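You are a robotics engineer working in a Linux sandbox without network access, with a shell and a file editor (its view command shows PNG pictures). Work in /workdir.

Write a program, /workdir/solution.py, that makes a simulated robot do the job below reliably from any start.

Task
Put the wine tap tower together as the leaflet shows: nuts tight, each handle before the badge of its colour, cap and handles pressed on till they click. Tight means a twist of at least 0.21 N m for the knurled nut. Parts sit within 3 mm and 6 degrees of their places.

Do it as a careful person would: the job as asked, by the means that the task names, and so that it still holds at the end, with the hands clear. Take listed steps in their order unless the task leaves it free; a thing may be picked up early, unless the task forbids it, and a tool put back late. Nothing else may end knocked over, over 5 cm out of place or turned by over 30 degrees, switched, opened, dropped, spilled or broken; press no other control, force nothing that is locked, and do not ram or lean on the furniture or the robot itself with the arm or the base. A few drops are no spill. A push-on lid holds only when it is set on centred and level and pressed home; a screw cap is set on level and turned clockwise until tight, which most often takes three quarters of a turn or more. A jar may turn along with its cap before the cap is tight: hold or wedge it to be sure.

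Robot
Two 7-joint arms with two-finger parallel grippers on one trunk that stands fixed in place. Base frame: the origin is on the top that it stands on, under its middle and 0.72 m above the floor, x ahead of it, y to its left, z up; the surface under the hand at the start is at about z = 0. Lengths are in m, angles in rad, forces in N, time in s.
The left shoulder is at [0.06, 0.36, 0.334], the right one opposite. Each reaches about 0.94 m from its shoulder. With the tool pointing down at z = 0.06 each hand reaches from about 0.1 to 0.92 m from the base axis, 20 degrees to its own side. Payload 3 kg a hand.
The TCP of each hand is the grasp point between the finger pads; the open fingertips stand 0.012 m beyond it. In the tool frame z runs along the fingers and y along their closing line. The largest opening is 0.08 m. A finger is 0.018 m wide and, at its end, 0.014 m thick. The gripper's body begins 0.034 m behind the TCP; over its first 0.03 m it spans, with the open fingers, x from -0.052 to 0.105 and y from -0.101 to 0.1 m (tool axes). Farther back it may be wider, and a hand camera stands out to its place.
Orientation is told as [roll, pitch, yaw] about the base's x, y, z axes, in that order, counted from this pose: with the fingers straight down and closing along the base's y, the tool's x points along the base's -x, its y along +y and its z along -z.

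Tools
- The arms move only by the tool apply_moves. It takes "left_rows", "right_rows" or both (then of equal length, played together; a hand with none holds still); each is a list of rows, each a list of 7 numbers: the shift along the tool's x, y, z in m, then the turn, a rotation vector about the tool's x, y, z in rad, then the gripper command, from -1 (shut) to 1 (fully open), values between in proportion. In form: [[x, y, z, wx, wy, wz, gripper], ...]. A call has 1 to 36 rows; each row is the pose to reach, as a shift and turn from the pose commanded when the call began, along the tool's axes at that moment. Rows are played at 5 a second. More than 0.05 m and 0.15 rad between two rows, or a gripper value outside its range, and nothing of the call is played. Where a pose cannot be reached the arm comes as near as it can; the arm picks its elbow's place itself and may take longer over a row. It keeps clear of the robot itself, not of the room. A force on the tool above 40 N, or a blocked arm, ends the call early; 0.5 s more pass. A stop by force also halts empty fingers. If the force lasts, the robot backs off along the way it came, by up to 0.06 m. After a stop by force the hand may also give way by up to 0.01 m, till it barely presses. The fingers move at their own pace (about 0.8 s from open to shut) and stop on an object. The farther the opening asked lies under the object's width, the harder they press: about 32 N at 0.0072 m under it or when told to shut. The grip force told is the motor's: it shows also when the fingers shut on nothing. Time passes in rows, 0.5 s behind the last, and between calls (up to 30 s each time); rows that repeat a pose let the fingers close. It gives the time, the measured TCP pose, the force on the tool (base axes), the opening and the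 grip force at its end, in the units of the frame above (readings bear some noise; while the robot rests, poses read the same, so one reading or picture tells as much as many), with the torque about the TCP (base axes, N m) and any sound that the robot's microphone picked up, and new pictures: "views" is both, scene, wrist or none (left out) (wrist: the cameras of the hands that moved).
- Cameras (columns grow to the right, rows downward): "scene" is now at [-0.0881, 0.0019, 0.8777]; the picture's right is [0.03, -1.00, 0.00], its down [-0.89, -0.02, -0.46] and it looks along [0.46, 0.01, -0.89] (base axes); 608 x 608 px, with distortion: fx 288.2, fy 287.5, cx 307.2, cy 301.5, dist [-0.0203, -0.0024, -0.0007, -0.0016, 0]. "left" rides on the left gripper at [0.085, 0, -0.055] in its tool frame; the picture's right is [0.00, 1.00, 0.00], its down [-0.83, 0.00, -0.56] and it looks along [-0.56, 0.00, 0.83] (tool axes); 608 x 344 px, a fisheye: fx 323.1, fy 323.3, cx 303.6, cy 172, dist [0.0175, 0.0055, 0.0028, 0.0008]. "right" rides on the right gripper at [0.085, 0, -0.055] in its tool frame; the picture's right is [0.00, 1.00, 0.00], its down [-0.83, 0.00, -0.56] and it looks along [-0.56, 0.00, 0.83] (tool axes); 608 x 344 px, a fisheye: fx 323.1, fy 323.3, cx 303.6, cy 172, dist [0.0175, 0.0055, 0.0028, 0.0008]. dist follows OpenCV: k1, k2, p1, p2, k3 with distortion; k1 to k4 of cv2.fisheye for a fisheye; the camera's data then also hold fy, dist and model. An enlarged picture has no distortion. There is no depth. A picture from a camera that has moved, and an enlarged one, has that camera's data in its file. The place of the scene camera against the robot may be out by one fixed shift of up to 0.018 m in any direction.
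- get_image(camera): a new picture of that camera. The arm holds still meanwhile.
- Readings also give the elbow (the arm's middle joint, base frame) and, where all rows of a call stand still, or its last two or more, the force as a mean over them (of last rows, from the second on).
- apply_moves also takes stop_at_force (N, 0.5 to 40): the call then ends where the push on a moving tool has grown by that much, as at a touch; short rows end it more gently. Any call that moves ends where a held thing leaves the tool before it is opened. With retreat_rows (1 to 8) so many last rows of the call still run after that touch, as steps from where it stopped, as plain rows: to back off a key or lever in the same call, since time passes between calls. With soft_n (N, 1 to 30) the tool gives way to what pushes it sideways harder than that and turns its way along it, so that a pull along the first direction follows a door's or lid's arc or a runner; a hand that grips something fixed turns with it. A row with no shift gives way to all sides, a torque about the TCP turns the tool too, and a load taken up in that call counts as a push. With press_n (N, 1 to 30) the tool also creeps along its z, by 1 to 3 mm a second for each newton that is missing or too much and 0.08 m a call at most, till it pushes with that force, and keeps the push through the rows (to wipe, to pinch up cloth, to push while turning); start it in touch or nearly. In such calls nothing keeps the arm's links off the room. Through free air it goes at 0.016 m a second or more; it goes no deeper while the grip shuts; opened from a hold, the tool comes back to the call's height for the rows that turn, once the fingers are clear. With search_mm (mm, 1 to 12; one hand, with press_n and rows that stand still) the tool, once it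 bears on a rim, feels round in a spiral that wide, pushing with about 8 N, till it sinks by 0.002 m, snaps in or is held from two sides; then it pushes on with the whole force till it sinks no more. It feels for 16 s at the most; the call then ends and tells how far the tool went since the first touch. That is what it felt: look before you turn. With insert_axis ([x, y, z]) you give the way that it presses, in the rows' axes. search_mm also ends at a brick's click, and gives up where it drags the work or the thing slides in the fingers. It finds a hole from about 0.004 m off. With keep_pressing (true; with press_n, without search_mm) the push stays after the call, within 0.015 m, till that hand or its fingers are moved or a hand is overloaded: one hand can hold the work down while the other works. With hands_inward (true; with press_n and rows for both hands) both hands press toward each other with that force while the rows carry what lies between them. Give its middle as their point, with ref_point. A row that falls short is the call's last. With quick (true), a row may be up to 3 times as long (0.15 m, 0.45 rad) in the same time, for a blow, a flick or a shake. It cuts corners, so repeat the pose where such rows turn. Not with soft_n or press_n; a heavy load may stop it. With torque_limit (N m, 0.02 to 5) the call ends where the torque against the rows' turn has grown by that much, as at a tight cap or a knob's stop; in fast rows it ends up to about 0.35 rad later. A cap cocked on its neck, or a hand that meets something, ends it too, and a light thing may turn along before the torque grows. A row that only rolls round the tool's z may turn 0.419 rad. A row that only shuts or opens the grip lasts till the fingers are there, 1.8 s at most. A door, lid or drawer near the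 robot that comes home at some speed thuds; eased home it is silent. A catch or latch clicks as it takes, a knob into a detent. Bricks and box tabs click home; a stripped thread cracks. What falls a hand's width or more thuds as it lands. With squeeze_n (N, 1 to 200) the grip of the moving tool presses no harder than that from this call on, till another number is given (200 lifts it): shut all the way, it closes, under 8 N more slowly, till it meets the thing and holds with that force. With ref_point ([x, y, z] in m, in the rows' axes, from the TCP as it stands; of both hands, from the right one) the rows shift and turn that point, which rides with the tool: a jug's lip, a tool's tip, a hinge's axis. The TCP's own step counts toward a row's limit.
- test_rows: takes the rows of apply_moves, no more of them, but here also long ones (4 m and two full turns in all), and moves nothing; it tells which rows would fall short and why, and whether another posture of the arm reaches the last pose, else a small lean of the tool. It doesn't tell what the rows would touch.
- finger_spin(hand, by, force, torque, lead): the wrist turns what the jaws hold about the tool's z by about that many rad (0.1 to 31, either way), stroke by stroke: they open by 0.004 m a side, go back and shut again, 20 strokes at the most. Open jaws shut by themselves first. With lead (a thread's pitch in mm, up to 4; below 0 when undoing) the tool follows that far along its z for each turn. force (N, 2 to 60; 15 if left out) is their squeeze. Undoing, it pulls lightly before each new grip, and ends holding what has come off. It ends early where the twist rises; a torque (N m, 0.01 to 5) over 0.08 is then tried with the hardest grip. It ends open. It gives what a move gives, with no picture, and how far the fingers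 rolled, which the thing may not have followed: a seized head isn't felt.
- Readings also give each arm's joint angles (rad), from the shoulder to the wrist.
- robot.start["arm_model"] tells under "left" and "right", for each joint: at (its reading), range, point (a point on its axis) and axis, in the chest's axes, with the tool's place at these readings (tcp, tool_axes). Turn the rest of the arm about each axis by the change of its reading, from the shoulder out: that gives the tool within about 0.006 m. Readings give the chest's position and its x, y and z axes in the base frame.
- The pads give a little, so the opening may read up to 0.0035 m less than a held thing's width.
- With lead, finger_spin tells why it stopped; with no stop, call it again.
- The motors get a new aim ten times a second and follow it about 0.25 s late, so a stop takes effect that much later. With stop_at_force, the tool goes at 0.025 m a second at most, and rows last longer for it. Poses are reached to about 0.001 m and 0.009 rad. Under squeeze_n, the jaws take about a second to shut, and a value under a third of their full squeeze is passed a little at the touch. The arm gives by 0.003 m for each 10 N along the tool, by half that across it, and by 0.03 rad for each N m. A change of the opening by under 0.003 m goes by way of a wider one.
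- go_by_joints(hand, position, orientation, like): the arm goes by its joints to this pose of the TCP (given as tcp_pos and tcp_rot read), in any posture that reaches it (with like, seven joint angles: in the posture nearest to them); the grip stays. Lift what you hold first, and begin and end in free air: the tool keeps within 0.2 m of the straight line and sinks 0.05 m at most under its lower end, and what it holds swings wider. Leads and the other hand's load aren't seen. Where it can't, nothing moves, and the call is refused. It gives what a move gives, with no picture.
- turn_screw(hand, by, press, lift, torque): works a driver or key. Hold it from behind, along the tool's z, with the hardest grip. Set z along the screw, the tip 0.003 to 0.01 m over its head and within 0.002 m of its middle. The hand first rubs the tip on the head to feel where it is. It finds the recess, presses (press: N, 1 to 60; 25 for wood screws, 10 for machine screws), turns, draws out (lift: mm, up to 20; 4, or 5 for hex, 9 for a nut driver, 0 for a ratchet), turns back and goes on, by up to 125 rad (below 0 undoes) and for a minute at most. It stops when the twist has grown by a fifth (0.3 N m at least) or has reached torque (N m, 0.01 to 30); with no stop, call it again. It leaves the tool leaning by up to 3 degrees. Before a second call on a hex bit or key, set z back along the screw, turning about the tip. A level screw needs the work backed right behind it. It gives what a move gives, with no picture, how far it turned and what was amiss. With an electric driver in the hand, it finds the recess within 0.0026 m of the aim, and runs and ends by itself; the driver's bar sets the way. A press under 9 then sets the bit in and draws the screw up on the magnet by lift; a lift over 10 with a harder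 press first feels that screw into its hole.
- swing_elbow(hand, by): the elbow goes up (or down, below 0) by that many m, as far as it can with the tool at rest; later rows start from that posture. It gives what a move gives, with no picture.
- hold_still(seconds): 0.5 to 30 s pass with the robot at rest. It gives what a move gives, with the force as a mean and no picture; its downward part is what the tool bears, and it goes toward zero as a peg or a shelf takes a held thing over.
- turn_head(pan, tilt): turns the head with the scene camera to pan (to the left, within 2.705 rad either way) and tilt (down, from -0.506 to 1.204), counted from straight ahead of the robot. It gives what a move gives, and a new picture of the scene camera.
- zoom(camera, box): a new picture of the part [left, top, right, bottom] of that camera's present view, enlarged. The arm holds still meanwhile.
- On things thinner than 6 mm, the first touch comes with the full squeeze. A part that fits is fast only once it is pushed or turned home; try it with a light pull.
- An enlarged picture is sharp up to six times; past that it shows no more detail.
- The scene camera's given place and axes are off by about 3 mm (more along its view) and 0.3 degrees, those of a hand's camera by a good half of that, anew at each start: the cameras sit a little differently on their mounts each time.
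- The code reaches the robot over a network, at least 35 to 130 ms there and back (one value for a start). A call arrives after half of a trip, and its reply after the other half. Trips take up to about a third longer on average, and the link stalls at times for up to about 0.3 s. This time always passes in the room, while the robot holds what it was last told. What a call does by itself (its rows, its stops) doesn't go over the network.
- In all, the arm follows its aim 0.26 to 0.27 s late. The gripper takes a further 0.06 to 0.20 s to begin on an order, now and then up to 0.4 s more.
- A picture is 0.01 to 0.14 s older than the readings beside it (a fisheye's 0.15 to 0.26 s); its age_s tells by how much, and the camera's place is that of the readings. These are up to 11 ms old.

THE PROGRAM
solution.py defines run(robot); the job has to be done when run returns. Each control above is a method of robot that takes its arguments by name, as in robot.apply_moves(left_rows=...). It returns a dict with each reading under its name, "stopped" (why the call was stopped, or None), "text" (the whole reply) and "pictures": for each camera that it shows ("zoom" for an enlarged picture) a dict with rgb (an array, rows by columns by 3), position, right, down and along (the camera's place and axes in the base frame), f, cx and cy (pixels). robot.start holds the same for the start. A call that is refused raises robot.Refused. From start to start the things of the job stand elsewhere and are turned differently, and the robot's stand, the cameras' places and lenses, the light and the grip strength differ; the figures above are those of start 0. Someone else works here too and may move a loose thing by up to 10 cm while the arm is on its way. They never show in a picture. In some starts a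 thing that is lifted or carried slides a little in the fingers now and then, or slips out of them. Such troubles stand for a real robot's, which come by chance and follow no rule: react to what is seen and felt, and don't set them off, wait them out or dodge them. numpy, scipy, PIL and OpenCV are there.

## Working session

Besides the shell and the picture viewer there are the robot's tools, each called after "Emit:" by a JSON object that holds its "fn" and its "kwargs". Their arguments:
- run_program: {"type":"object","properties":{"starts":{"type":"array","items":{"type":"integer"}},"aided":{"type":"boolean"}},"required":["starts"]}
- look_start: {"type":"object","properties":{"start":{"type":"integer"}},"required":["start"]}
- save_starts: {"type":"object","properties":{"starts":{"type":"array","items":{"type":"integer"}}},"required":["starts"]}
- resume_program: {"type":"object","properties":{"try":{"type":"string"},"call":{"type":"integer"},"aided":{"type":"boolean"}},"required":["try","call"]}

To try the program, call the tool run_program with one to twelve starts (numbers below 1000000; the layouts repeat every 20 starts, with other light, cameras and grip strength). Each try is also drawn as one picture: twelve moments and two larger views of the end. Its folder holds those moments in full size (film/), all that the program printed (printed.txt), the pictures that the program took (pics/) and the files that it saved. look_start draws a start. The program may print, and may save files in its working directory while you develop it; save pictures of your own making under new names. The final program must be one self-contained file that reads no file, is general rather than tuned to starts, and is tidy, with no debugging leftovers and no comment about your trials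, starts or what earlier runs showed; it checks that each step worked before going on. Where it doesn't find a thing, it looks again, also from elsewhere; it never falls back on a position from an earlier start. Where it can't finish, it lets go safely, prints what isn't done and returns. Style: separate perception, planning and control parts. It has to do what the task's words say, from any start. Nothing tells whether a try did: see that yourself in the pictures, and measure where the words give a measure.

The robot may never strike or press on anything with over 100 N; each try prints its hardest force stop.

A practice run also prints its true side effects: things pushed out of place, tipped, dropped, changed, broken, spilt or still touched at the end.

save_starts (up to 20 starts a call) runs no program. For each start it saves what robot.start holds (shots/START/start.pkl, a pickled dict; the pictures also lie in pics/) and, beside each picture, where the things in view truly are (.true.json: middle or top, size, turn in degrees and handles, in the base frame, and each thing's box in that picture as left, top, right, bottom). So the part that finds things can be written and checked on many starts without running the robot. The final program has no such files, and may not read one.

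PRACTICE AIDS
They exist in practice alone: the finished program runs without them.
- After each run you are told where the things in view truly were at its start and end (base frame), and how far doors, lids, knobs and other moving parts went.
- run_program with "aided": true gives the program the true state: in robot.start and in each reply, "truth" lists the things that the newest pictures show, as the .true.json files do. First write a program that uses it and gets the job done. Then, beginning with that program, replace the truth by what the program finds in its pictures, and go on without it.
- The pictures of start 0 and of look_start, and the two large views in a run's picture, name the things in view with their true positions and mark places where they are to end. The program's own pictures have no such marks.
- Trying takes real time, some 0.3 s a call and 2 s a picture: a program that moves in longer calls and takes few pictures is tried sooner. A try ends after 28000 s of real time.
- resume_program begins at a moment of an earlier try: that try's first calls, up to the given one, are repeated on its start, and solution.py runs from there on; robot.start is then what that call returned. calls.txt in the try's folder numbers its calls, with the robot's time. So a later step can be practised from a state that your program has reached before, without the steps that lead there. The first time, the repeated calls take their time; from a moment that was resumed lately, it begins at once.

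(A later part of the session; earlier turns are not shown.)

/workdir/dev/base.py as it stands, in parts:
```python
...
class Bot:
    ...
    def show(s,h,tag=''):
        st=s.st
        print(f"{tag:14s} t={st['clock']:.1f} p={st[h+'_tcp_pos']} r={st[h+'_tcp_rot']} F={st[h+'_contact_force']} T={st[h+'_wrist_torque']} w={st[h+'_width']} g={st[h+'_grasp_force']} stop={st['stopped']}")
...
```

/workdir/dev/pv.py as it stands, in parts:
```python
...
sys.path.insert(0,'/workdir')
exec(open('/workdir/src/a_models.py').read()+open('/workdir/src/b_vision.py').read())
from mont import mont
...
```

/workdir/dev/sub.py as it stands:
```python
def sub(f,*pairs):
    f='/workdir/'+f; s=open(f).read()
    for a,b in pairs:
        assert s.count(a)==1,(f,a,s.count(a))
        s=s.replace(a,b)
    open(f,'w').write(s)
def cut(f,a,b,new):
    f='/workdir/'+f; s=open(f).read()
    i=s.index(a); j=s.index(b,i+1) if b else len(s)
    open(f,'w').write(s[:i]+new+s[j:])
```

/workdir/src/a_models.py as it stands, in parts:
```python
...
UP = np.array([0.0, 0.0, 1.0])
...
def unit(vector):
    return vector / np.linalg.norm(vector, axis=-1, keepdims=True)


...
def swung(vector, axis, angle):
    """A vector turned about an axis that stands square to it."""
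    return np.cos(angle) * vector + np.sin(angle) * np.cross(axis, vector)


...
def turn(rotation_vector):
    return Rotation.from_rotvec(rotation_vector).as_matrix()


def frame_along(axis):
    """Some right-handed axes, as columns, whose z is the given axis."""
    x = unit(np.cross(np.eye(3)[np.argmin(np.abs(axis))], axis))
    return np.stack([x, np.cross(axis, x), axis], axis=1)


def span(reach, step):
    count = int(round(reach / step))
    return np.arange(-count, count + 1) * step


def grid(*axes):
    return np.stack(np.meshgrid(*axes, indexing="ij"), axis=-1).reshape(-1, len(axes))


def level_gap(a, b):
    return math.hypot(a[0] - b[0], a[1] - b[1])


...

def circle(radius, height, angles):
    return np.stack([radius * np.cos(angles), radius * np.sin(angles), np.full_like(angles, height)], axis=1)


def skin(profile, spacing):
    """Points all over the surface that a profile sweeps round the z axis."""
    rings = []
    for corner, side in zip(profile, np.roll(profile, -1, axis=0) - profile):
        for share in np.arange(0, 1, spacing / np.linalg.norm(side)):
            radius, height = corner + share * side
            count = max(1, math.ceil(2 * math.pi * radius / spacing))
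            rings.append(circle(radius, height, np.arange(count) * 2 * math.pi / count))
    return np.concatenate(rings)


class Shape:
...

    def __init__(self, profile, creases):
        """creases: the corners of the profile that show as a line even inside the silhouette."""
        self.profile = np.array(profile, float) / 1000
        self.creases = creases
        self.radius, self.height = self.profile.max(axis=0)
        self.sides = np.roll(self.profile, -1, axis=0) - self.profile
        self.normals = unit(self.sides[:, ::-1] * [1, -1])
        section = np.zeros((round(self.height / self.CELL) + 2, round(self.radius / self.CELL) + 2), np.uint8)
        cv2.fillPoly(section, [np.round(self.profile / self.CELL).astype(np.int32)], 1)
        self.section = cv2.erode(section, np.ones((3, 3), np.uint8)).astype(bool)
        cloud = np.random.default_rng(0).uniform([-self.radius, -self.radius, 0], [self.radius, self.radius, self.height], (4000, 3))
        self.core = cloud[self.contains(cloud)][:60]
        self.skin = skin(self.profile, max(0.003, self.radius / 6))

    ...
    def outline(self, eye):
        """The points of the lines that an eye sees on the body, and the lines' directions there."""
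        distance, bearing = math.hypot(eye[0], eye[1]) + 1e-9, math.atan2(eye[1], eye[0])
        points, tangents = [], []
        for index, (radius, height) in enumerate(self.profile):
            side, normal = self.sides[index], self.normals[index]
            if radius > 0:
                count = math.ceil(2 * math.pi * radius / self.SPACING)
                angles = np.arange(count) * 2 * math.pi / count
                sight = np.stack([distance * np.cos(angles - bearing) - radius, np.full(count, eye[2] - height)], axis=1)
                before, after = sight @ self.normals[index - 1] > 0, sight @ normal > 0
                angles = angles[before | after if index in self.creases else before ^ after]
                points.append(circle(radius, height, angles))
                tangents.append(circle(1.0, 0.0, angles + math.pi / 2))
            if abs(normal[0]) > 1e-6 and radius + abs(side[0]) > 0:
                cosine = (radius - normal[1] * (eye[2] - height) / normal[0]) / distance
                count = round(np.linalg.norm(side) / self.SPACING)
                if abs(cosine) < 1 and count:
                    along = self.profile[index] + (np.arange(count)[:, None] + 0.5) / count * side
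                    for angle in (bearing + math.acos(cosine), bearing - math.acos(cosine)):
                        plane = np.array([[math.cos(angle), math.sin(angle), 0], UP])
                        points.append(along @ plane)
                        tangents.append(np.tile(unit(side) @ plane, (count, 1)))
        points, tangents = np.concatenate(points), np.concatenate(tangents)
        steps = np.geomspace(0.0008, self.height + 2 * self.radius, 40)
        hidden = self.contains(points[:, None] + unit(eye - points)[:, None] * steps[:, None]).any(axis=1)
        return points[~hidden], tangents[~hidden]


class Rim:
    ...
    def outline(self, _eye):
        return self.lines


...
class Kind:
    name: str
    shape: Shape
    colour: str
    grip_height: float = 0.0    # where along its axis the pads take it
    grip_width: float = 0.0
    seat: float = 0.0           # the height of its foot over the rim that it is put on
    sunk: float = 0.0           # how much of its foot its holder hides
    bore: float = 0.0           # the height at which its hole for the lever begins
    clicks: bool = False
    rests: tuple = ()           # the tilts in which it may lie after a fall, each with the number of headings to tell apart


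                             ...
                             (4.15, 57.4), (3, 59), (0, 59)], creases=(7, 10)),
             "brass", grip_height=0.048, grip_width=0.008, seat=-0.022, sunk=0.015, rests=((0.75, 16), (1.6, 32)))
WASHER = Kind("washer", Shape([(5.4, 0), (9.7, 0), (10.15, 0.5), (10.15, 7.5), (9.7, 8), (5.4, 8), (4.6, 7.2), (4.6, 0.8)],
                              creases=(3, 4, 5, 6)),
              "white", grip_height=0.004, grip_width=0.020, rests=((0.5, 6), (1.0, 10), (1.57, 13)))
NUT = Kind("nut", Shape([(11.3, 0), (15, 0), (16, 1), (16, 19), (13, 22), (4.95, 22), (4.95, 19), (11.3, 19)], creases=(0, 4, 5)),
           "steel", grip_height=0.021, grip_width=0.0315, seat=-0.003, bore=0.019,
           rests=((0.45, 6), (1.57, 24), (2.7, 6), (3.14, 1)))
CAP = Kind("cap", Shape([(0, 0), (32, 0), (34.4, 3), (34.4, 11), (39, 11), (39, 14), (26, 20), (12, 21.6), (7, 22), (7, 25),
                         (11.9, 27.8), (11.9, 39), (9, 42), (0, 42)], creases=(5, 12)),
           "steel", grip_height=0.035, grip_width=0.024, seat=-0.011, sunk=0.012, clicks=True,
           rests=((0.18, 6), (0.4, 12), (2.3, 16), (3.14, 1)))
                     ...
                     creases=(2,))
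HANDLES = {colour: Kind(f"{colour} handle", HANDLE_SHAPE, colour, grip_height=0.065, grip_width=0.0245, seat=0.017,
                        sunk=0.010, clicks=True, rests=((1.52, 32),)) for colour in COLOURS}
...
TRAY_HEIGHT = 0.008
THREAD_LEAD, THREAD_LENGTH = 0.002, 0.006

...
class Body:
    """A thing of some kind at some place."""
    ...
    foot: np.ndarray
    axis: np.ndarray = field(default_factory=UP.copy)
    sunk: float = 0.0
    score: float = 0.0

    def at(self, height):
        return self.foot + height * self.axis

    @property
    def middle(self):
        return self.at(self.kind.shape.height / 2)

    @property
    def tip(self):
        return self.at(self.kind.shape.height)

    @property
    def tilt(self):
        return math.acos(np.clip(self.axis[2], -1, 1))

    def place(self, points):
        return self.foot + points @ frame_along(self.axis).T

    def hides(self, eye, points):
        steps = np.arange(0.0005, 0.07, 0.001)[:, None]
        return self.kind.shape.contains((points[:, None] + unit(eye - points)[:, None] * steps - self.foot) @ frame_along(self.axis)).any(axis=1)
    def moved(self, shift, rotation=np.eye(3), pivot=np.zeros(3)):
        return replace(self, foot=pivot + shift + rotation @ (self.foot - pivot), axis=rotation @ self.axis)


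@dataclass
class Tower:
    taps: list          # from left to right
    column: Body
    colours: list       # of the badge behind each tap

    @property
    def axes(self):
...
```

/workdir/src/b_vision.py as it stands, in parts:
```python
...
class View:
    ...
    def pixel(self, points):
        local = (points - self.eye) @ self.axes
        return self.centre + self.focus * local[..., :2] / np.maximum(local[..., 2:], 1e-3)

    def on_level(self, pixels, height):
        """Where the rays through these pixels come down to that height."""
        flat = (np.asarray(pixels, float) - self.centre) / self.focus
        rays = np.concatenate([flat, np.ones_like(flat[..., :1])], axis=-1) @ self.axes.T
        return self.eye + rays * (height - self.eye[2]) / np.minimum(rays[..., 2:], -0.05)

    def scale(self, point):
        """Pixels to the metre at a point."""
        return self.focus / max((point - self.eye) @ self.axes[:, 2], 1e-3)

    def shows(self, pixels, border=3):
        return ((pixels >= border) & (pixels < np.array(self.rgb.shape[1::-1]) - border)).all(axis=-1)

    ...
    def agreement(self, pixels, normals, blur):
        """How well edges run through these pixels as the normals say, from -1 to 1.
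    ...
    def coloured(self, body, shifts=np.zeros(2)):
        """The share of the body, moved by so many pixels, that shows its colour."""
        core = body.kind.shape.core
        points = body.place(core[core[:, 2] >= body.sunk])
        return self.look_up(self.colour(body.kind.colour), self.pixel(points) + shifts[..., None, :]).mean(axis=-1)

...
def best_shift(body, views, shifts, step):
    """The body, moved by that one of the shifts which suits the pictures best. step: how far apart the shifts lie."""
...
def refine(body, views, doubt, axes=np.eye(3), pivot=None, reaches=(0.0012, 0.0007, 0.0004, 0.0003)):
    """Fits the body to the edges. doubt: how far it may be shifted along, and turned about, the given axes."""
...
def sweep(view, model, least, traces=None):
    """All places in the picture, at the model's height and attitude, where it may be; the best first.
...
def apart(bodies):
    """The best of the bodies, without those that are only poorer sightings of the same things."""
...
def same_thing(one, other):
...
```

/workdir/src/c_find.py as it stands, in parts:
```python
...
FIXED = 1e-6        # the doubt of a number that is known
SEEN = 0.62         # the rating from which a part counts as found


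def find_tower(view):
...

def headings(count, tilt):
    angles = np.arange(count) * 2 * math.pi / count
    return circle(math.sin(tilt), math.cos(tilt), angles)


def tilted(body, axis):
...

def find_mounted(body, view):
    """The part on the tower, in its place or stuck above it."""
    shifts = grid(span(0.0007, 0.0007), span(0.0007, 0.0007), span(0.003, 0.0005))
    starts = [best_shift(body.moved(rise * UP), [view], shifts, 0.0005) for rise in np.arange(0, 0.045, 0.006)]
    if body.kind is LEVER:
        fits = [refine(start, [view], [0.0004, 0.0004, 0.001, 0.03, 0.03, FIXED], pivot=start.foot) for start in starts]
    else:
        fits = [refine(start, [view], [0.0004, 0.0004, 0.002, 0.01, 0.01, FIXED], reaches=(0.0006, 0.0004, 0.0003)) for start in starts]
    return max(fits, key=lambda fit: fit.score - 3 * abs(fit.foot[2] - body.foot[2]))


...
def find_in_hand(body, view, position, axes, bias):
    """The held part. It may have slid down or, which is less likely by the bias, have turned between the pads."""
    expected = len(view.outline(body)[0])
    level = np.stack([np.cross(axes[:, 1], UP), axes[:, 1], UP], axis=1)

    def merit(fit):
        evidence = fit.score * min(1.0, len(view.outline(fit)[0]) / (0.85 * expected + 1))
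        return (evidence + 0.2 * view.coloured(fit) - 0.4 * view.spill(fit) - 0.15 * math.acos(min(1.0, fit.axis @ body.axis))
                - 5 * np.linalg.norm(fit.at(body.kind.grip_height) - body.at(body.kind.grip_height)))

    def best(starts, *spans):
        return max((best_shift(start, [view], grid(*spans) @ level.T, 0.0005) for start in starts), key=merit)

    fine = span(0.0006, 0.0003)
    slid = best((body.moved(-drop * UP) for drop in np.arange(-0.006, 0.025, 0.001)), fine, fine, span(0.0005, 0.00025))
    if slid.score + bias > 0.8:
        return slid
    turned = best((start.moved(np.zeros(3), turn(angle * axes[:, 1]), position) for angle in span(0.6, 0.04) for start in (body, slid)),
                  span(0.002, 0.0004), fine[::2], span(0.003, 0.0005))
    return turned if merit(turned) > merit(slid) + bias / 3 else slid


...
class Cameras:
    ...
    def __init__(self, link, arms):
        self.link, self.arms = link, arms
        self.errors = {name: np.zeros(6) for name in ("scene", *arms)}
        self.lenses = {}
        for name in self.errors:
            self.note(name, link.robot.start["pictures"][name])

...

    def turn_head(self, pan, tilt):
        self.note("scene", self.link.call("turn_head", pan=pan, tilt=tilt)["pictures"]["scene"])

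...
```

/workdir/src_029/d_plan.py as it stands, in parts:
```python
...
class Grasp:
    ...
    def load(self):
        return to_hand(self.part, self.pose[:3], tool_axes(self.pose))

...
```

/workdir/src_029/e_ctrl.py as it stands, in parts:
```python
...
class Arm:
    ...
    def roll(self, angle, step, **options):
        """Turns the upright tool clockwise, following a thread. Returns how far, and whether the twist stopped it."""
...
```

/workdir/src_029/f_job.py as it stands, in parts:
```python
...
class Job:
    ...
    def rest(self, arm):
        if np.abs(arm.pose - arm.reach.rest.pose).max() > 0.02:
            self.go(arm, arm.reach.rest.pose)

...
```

View /tmp/m.png

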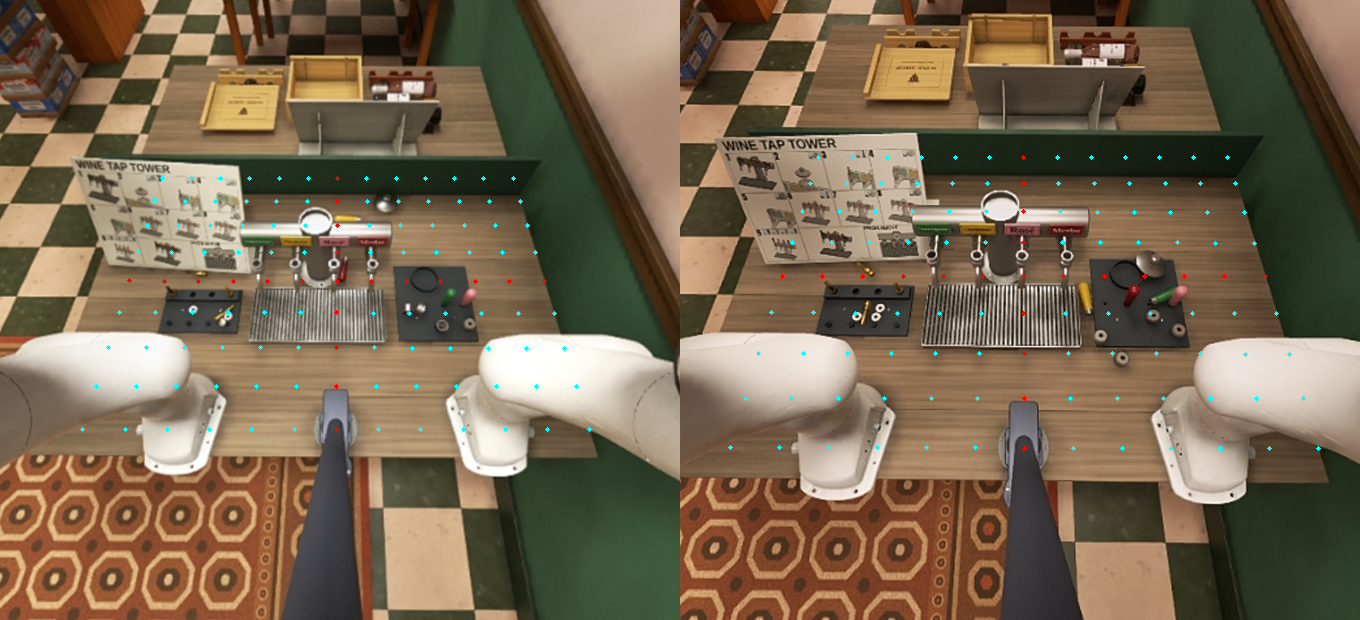

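```bash
cd /workdir && python3 - <<'EOF'
exec(open('dev/sub.py').read())
# ---------------- models
sub('src/a_models.py',
('''    def __init__(self, profile, creases):
        """creases: the corners of the profile that show as a line even inside the silhouette."""
        self.profile = np.array(profile, float) / 1000
        self.creases = creases
''','''    def __init__(self, profile, creases, knurl=None):
        """creases: the corners of the profile that show as a line even inside the silhouette. knurl: the side that has ribs."""
        self.profile = np.array(profile, float) / 1000
        self.creases, self.knurl = creases, knurl
'''),
('''                    for angle in (bearing + math.acos(cosine), bearing - math.acos(cosine)):
''','''                    ribs = span(0.6, 0.4) if index == self.knurl and distance > 2 * abs(eye[2] - height) else ()
                    for angle in bearing + np.array([math.acos(cosine), -math.acos(cosine), *ribs]):
'''),
('''    grip_height: float = 0.0    # where along its axis the pads take it
    grip_width: float = 0.0
''','''    count: int = 1
    grips: tuple = ()           # where along its axis the pads may take it; the first is for a part that stands
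    grip_width: float = 0.0     # at the first of them
    play: float = 0.011         # how much wider than the part the fingers are opened
'''),
('"brass", grip_height=0.048, grip_width=0.008, seat=-0.022, sunk=0.015, rests=((0.75, 16), (1.6, 32)))',
 '"brass", count=4, grips=(0.048, 0.038, 0.011), grip_width=0.008, seat=-0.022, sunk=0.015, rests=((0.75, 16), (1.6, 32)))'),
('"white", grip_height=0.004, grip_width=0.020, rests','"white", count=4, grips=(0.004,), grip_width=0.020, play=0.0075, rests'),
('''(11.3, 19)], creases=(0, 4, 5)),
           "steel", grip_height=0.021, grip_width=0.0315, seat=-0.003, bore=0.019,
''','''(11.3, 19)],
                        creases=(0, 4, 5), knurl=2),
           "steel", count=4, grips=(0.021, 0.011, 0.003), grip_width=0.0315, play=0.0075, seat=-0.003, bore=0.019,
'''),
('"steel", grip_height=0.035, grip_width','"steel", grips=(0.035,), grip_width'),
('colour, grip_height=0.065, grip_width','colour, grips=(0.065, 0.048, 0.030), grip_width'),
('''THREAD_LEAD, THREAD_LENGTH''','''LEAFLET_WIDTH, LEAFLET_LENGTH, LEAFLET_LEAN = 0.426, 0.302, 0.55
THREAD_LEAD, THREAD_LENGTH'''),
('''    def place(self, points):
''','''    @property
    def skin(self):
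        return self.place(self.kind.shape.skin)

    @property
    def lowest(self):
        return self.skin[:, 2].min()

    def place(self, points):
'''),
('''        return replace(self, foot=pivot + shift + rotation @ (self.foot - pivot), axis=rotation @ self.axis)
''','''        return replace(self, foot=pivot + shift + rotation @ (self.foot - pivot), axis=rotation @ self.axis)

    def tilted(self, axis):
        """Turned about its middle."""
        return replace(self, foot=self.middle - axis * self.kind.shape.height / 2, axis=axis)

    def facing(self, direction):
        """A washer has two like ends: it is told with the one as its tip that points more nearly this way."""
        return self.tilted(-self.axis) if self.kind is WASHER and self.axis @ direction < 0 else self
'''),
('''def level_gap(a, b):''','''def headings(count, tilt):
    return circle(math.sin(tilt), math.cos(tilt), np.arange(count) * 2 * math.pi / count)


def level_gap(a, b):'''),
('''def circle(radius, height, angles):
    return np.stack([radius * np.cos(angles), radius * np.sin(angles), np.full_like(angles, height)], axis=1)


def skin(''','''def skin('''),
('''def headings(count''','''def circle(radius, height, angles):
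    return np.stack([radius * np.cos(angles), radius * np.sin(angles), np.full_like(angles, height)], axis=1)


def headings(count'''),
)
# ---------------- finding
cut('src/c_find.py','def headings(count, tilt):','def find_mounted','''def true_eye(eye, rough, measured):
    """Where the camera really is that saw the tower in the one place, when it stands in the other."""
    seen, real = (np.array([tap.foot for tap in tower.taps]) for tower in (rough, measured))
    return (real - (seen - eye) * level_gap(real[0], real[-1]) / level_gap(seen[0], seen[-1])).mean(axis=0)


def find_leaflet(view):
    """The middle of the leaflet's lower edge, and its axes: through it, to its left, and up along it."""
    corners = np.array([(0, -0.5, 0), (0, 0.5, 0), (0, 0.5, 1), (0, -0.5, 1)]) * [0, LEAFLET_WIDTH, LEAFLET_LENGTH]
    sides = np.roll(corners, -1, axis=0) - corners
    border, along = np.linspace(corners, corners + sides, 25).reshape(-1, 3), np.tile(unit(sides), (25, 1))

    def best_near(middle, yaw, step, count):
        axes, places = turn(yaw * UP) @ turn([0, LEAFLET_LEAN, 0]), middle + grid(span(count * step, step), span(count * step, step), [0])
        strokes = view.pixel(middle + (border + 1e-3 * along) @ axes.T) - view.pixel(middle + border @ axes.T)
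        scores = view.agreement(view.pixel(places[:, None] + border @ axes.T), unit(strokes[:, ::-1] * [1, -1]), 0.6 * step * view.scale(middle))
        return scores.max(), places[scores.argmax()], yaw, axes

    _, middle, yaw, _ = max((best_near(cell, yaw, 0.006, 12) for cell in grid([0.37, 0.52], span(0.45, 0.15), [0]) for yaw in span(0.45, 0.03)),
                            key=lambda sighting: sighting[0])
    _, middle, _, axes = max((best_near(middle, yaw + more, 0.002, 6) for more in span(0.04, 0.01)), key=lambda sighting: sighting[0])
    return middle, axes


def changes(before, after):
    """The points of the table that look otherwise in the second picture than in the first, which was taken from the same place."""
    size, near = 0.00145 * after.scale(after.on_level(after.centre, 0.0)), np.ones((3, 3), np.uint8)
    old, new = (cv2.GaussianBlur(cv2.resize(view.tone, None, fx=1 / size, fy=1 / size, interpolation=cv2.INTER_AREA), (0, 0), 1.3)
                for view in (before, after))
    change = np.maximum(new - cv2.dilate(old, near), cv2.erode(old, near) - new).max(axis=-1)
    return after.on_level((np.argwhere(cv2.morphologyEx(change, cv2.MORPH_OPEN, near) > 0.15)[:, ::-1] + 0.5) * size, 0.015)


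def patches(points):
    """Middle and radius of circles that take in the points with a margin; the fullest first."""
    found = []
    while len(points):
        tree = cKDTree(points)
        near = np.linalg.norm(points - points[tree.query_ball_point(points, 0.03, return_length=True).argmax()], axis=1) < 0.085
        low, high = points[near].min(axis=0), points[near].max(axis=0)
        found.append(((low + high) / 2, 0.06 + (high - low).max() / 2))
        points = points[~near]
    return found


def attitudes(kind, fallen):
    """The ways in which a part may rest on a tray."""
    upright = Body(kind, TRAY_HEIGHT * UP, sunk=kind.sunk)
    others = [replace(upright, sunk=0.0, axis=axis) for tilt, count in kind.rests if fallen for axis in headings(count, tilt)]
    return [upright] + [body.moved((TRAY_HEIGHT - body.lowest) * UP) for body in others]


def candidates(view, kinds, fallen, least, traces=None):
    found = []
    for kind in kinds:
        found += apart([body for model in attitudes(kind, fallen) for body in sweep(view, model, least, traces)])[:8]
    return sorted(found, key=lambda body: -body.score)


def either_way(body):
    """A nut looks much the same from both ends."""
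    return [body, body.tilted(-body.axis)] if body.kind is NUT else [body]


def poses_like(body, fallen):
    """The part as it is thought to rest. A fallen one, and any washer, may just as well lean some other way."""
    if body.kind is WASHER and body.tilt < 0.7:
        return [body.tilted(axis) for axis in (UP.copy(), body.axis, *headings(8, 0.5))]
    if not fallen:
        return [body]
    if body.kind.shape.height > 0.05 and body.tilt > 0.1:
        across = unit(np.cross(UP, body.axis))
        return [body.tilted(swung(body.axis, across, angle)) for angle in span(0.45, 0.15)]
    return [body] + [body.tilted(axis) for axis in headings(6, 0.004 / body.kind.shape.radius) @ frame_along(body.axis).T]


def fit_resting(starts, views, shifts, step, reaches):
    """The resting part, looked for at these shifts from each start. On its foot or head is taken to be likelier than leaning."""
    def merit(fit):
        return fit.score + (0.015 if fit.kind is WASHER else 0.04) * (abs(fit.axis[2]) > 0.995)

    starts = [best_shift(start, views, shifts, step) for start in starts]
    fits = [refine(start, views, [0.003] * 3 + [np.interp(abs(start.axis[2]), [0.6, 0.9, 0.99, 1], [0.15, 0.05, 0.05, 0.01])] * 3, reaches=reaches)
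            for start in sorted(starts, key=merit)[-4:]]
    fit = max(fits, key=merit).facing(UP)
    return fit.tilted(UP * np.sign(fit.axis[2])) if abs(fit.axis[2]) > 0.993 else fit


def locate(body, views, fallen):
    """Height and attitude of a part that the first of the pictures shows."""
    sight = views[0].eye - body.middle
    shifts = grid(span(0.002, 0.001), span(0.002, 0.001), [0])[:, None] + np.arange(-0.012, 0.024, 0.0015)[:, None] * sight / sight[2]
    starts = [pose for end in (either_way(body) if fallen else [body]) for pose in poses_like(end, fallen)]
    fit = fit_resting(starts, views, shifts.reshape(-1, 3), 0.001, (0.002, 0.001, 0.0005))
    return fit.tilted(UP.copy()) if fit.kind is WASHER and fit.tilt < 0.4 else fit


def find_parts(views, kinds, fallen=False, traces=None):
    """The loose parts that two pictures from different places show. On traces, fainter sightings count as well."""
    found = []
    for pair in (views, views[::-1]):
        for guess in candidates(pair[0], kinds, fallen, 0.45 if traces is None else 0.35, traces):
            if not any(body.score > 0.85 and same_thing(guess, body) and guess.score < body.score - 0.1 for body in found):
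                body = locate(guess, pair, fallen)
                shares = [view.coloured(body) for view in views]
                if body.score > (SEEN if traces is None else FAINT) and max(shares) > 0.4 and body.lowest > -0.004:
                    found.append(replace(body, score=body.score + 0.1 * np.mean(shares)))
    return apart(found)


def find_again(body, view):
    """The part in a close picture, if it is still within a few millimetres of where it was; else None."""
    sight, fallen = unit(view.eye - body.middle), body.tilt > 0.1
    coarse, fine = (grid(span(reach, step), span(reach, step), [0]) for reach, step in ((0.008, 0.0007), (0.002, 0.0005)))
    for depth in (0.002, 0.012):
        moved = [best_shift(end.moved(nearer * sight), [view], coarse, 0.0007) for end in either_way(body) for nearer in span(depth, 0.002)]
        fit = max((fit_resting(poses_like(start, fallen), [view], fine, 0.0005, (0.0008, 0.0005, 0.0003, 0.0003))
                   for start in sorted(moved, key=lambda start: -start.score)[:3]), key=lambda fit: fit.score)
        if fit.score > 0.8:
            break
    return fit.facing(body.axis) if fit.score > (FAINT if fallen else 0.55) and view.coloured(fit) > 0.3 else None


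''')
sub('src/c_find.py',
('SEEN = 0.62         # the rating from which a part counts as found\n','SEEN = 0.62         # the rating from which a part counts as found\nFAINT = 0.42        # the same, where something else speaks for its being there\n'),
('''    expected = len(view.outline(body)[0])
''','''    expected, held = len(view.outline(body)[0]), (position - body.foot) @ body.axis
'''),
('fit.at(body.kind.grip_height) - body.at(body.kind.grip_height)','fit.at(held) - body.at(held)'),
('''    def turn_head(self''','''    def shift_head(self, rough, measured):
        """Corrects the place of the head's camera by where it saw the tower."""
        _, eye, axes = self.lenses["scene"]
        self.errors["scene"][:3] = (true_eye(eye, rough, measured) - eye) @ axes

    def turn_head(self'''))
EOF
grep -n "tilted(\|lowest(\|grip_height" src/*.py | grep -v "\.tilted(\|def tilted"; python3 - <<'EOF'
import glob,cv2,json
f=sorted(glob.glob('/workdir/runs/031_start3/pics/*zoom*.json'))
print(len(f)); 
for g in f[:1]+f[20:22]: j=json.load(open(g)); print({k:v for k,v in j.items() if k in('f','cx','cy','width','height','camera')},cv2.imread(g[:-5]+'.png').shape)
EOF
```

```text
src/a_models.py:237:    def lowest(self):
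src/d_plan.py:351:    pose = np.array([*part.at(part.kind.grip_height), yaw, pitch])
src/d_plan.py:354:    pose[2] += max(0.0, lowest(part) + 0.001 - tips)
src/f_job.py:235:        arm.load = replace(load, foot=load.at(kind.grip_height) * [1, 0, 1] - kind.grip_height * axis, axis=axis)
src/f_job.py:459:                arm.feel([shifted(arm.pose, -lowest(arm.carried) * UP)], step=0.005)
85
{'f': 851.6, 'cx': 303.6, 'cy': 441.7} (608, 608, 3)
{'f': 577.6, 'cx': 161.5, 'cy': 388.7} (608, 608, 3)
{'f': 578.4, 'cx': 444.2, 'cy': 388.7} (608, 608, 3)
```

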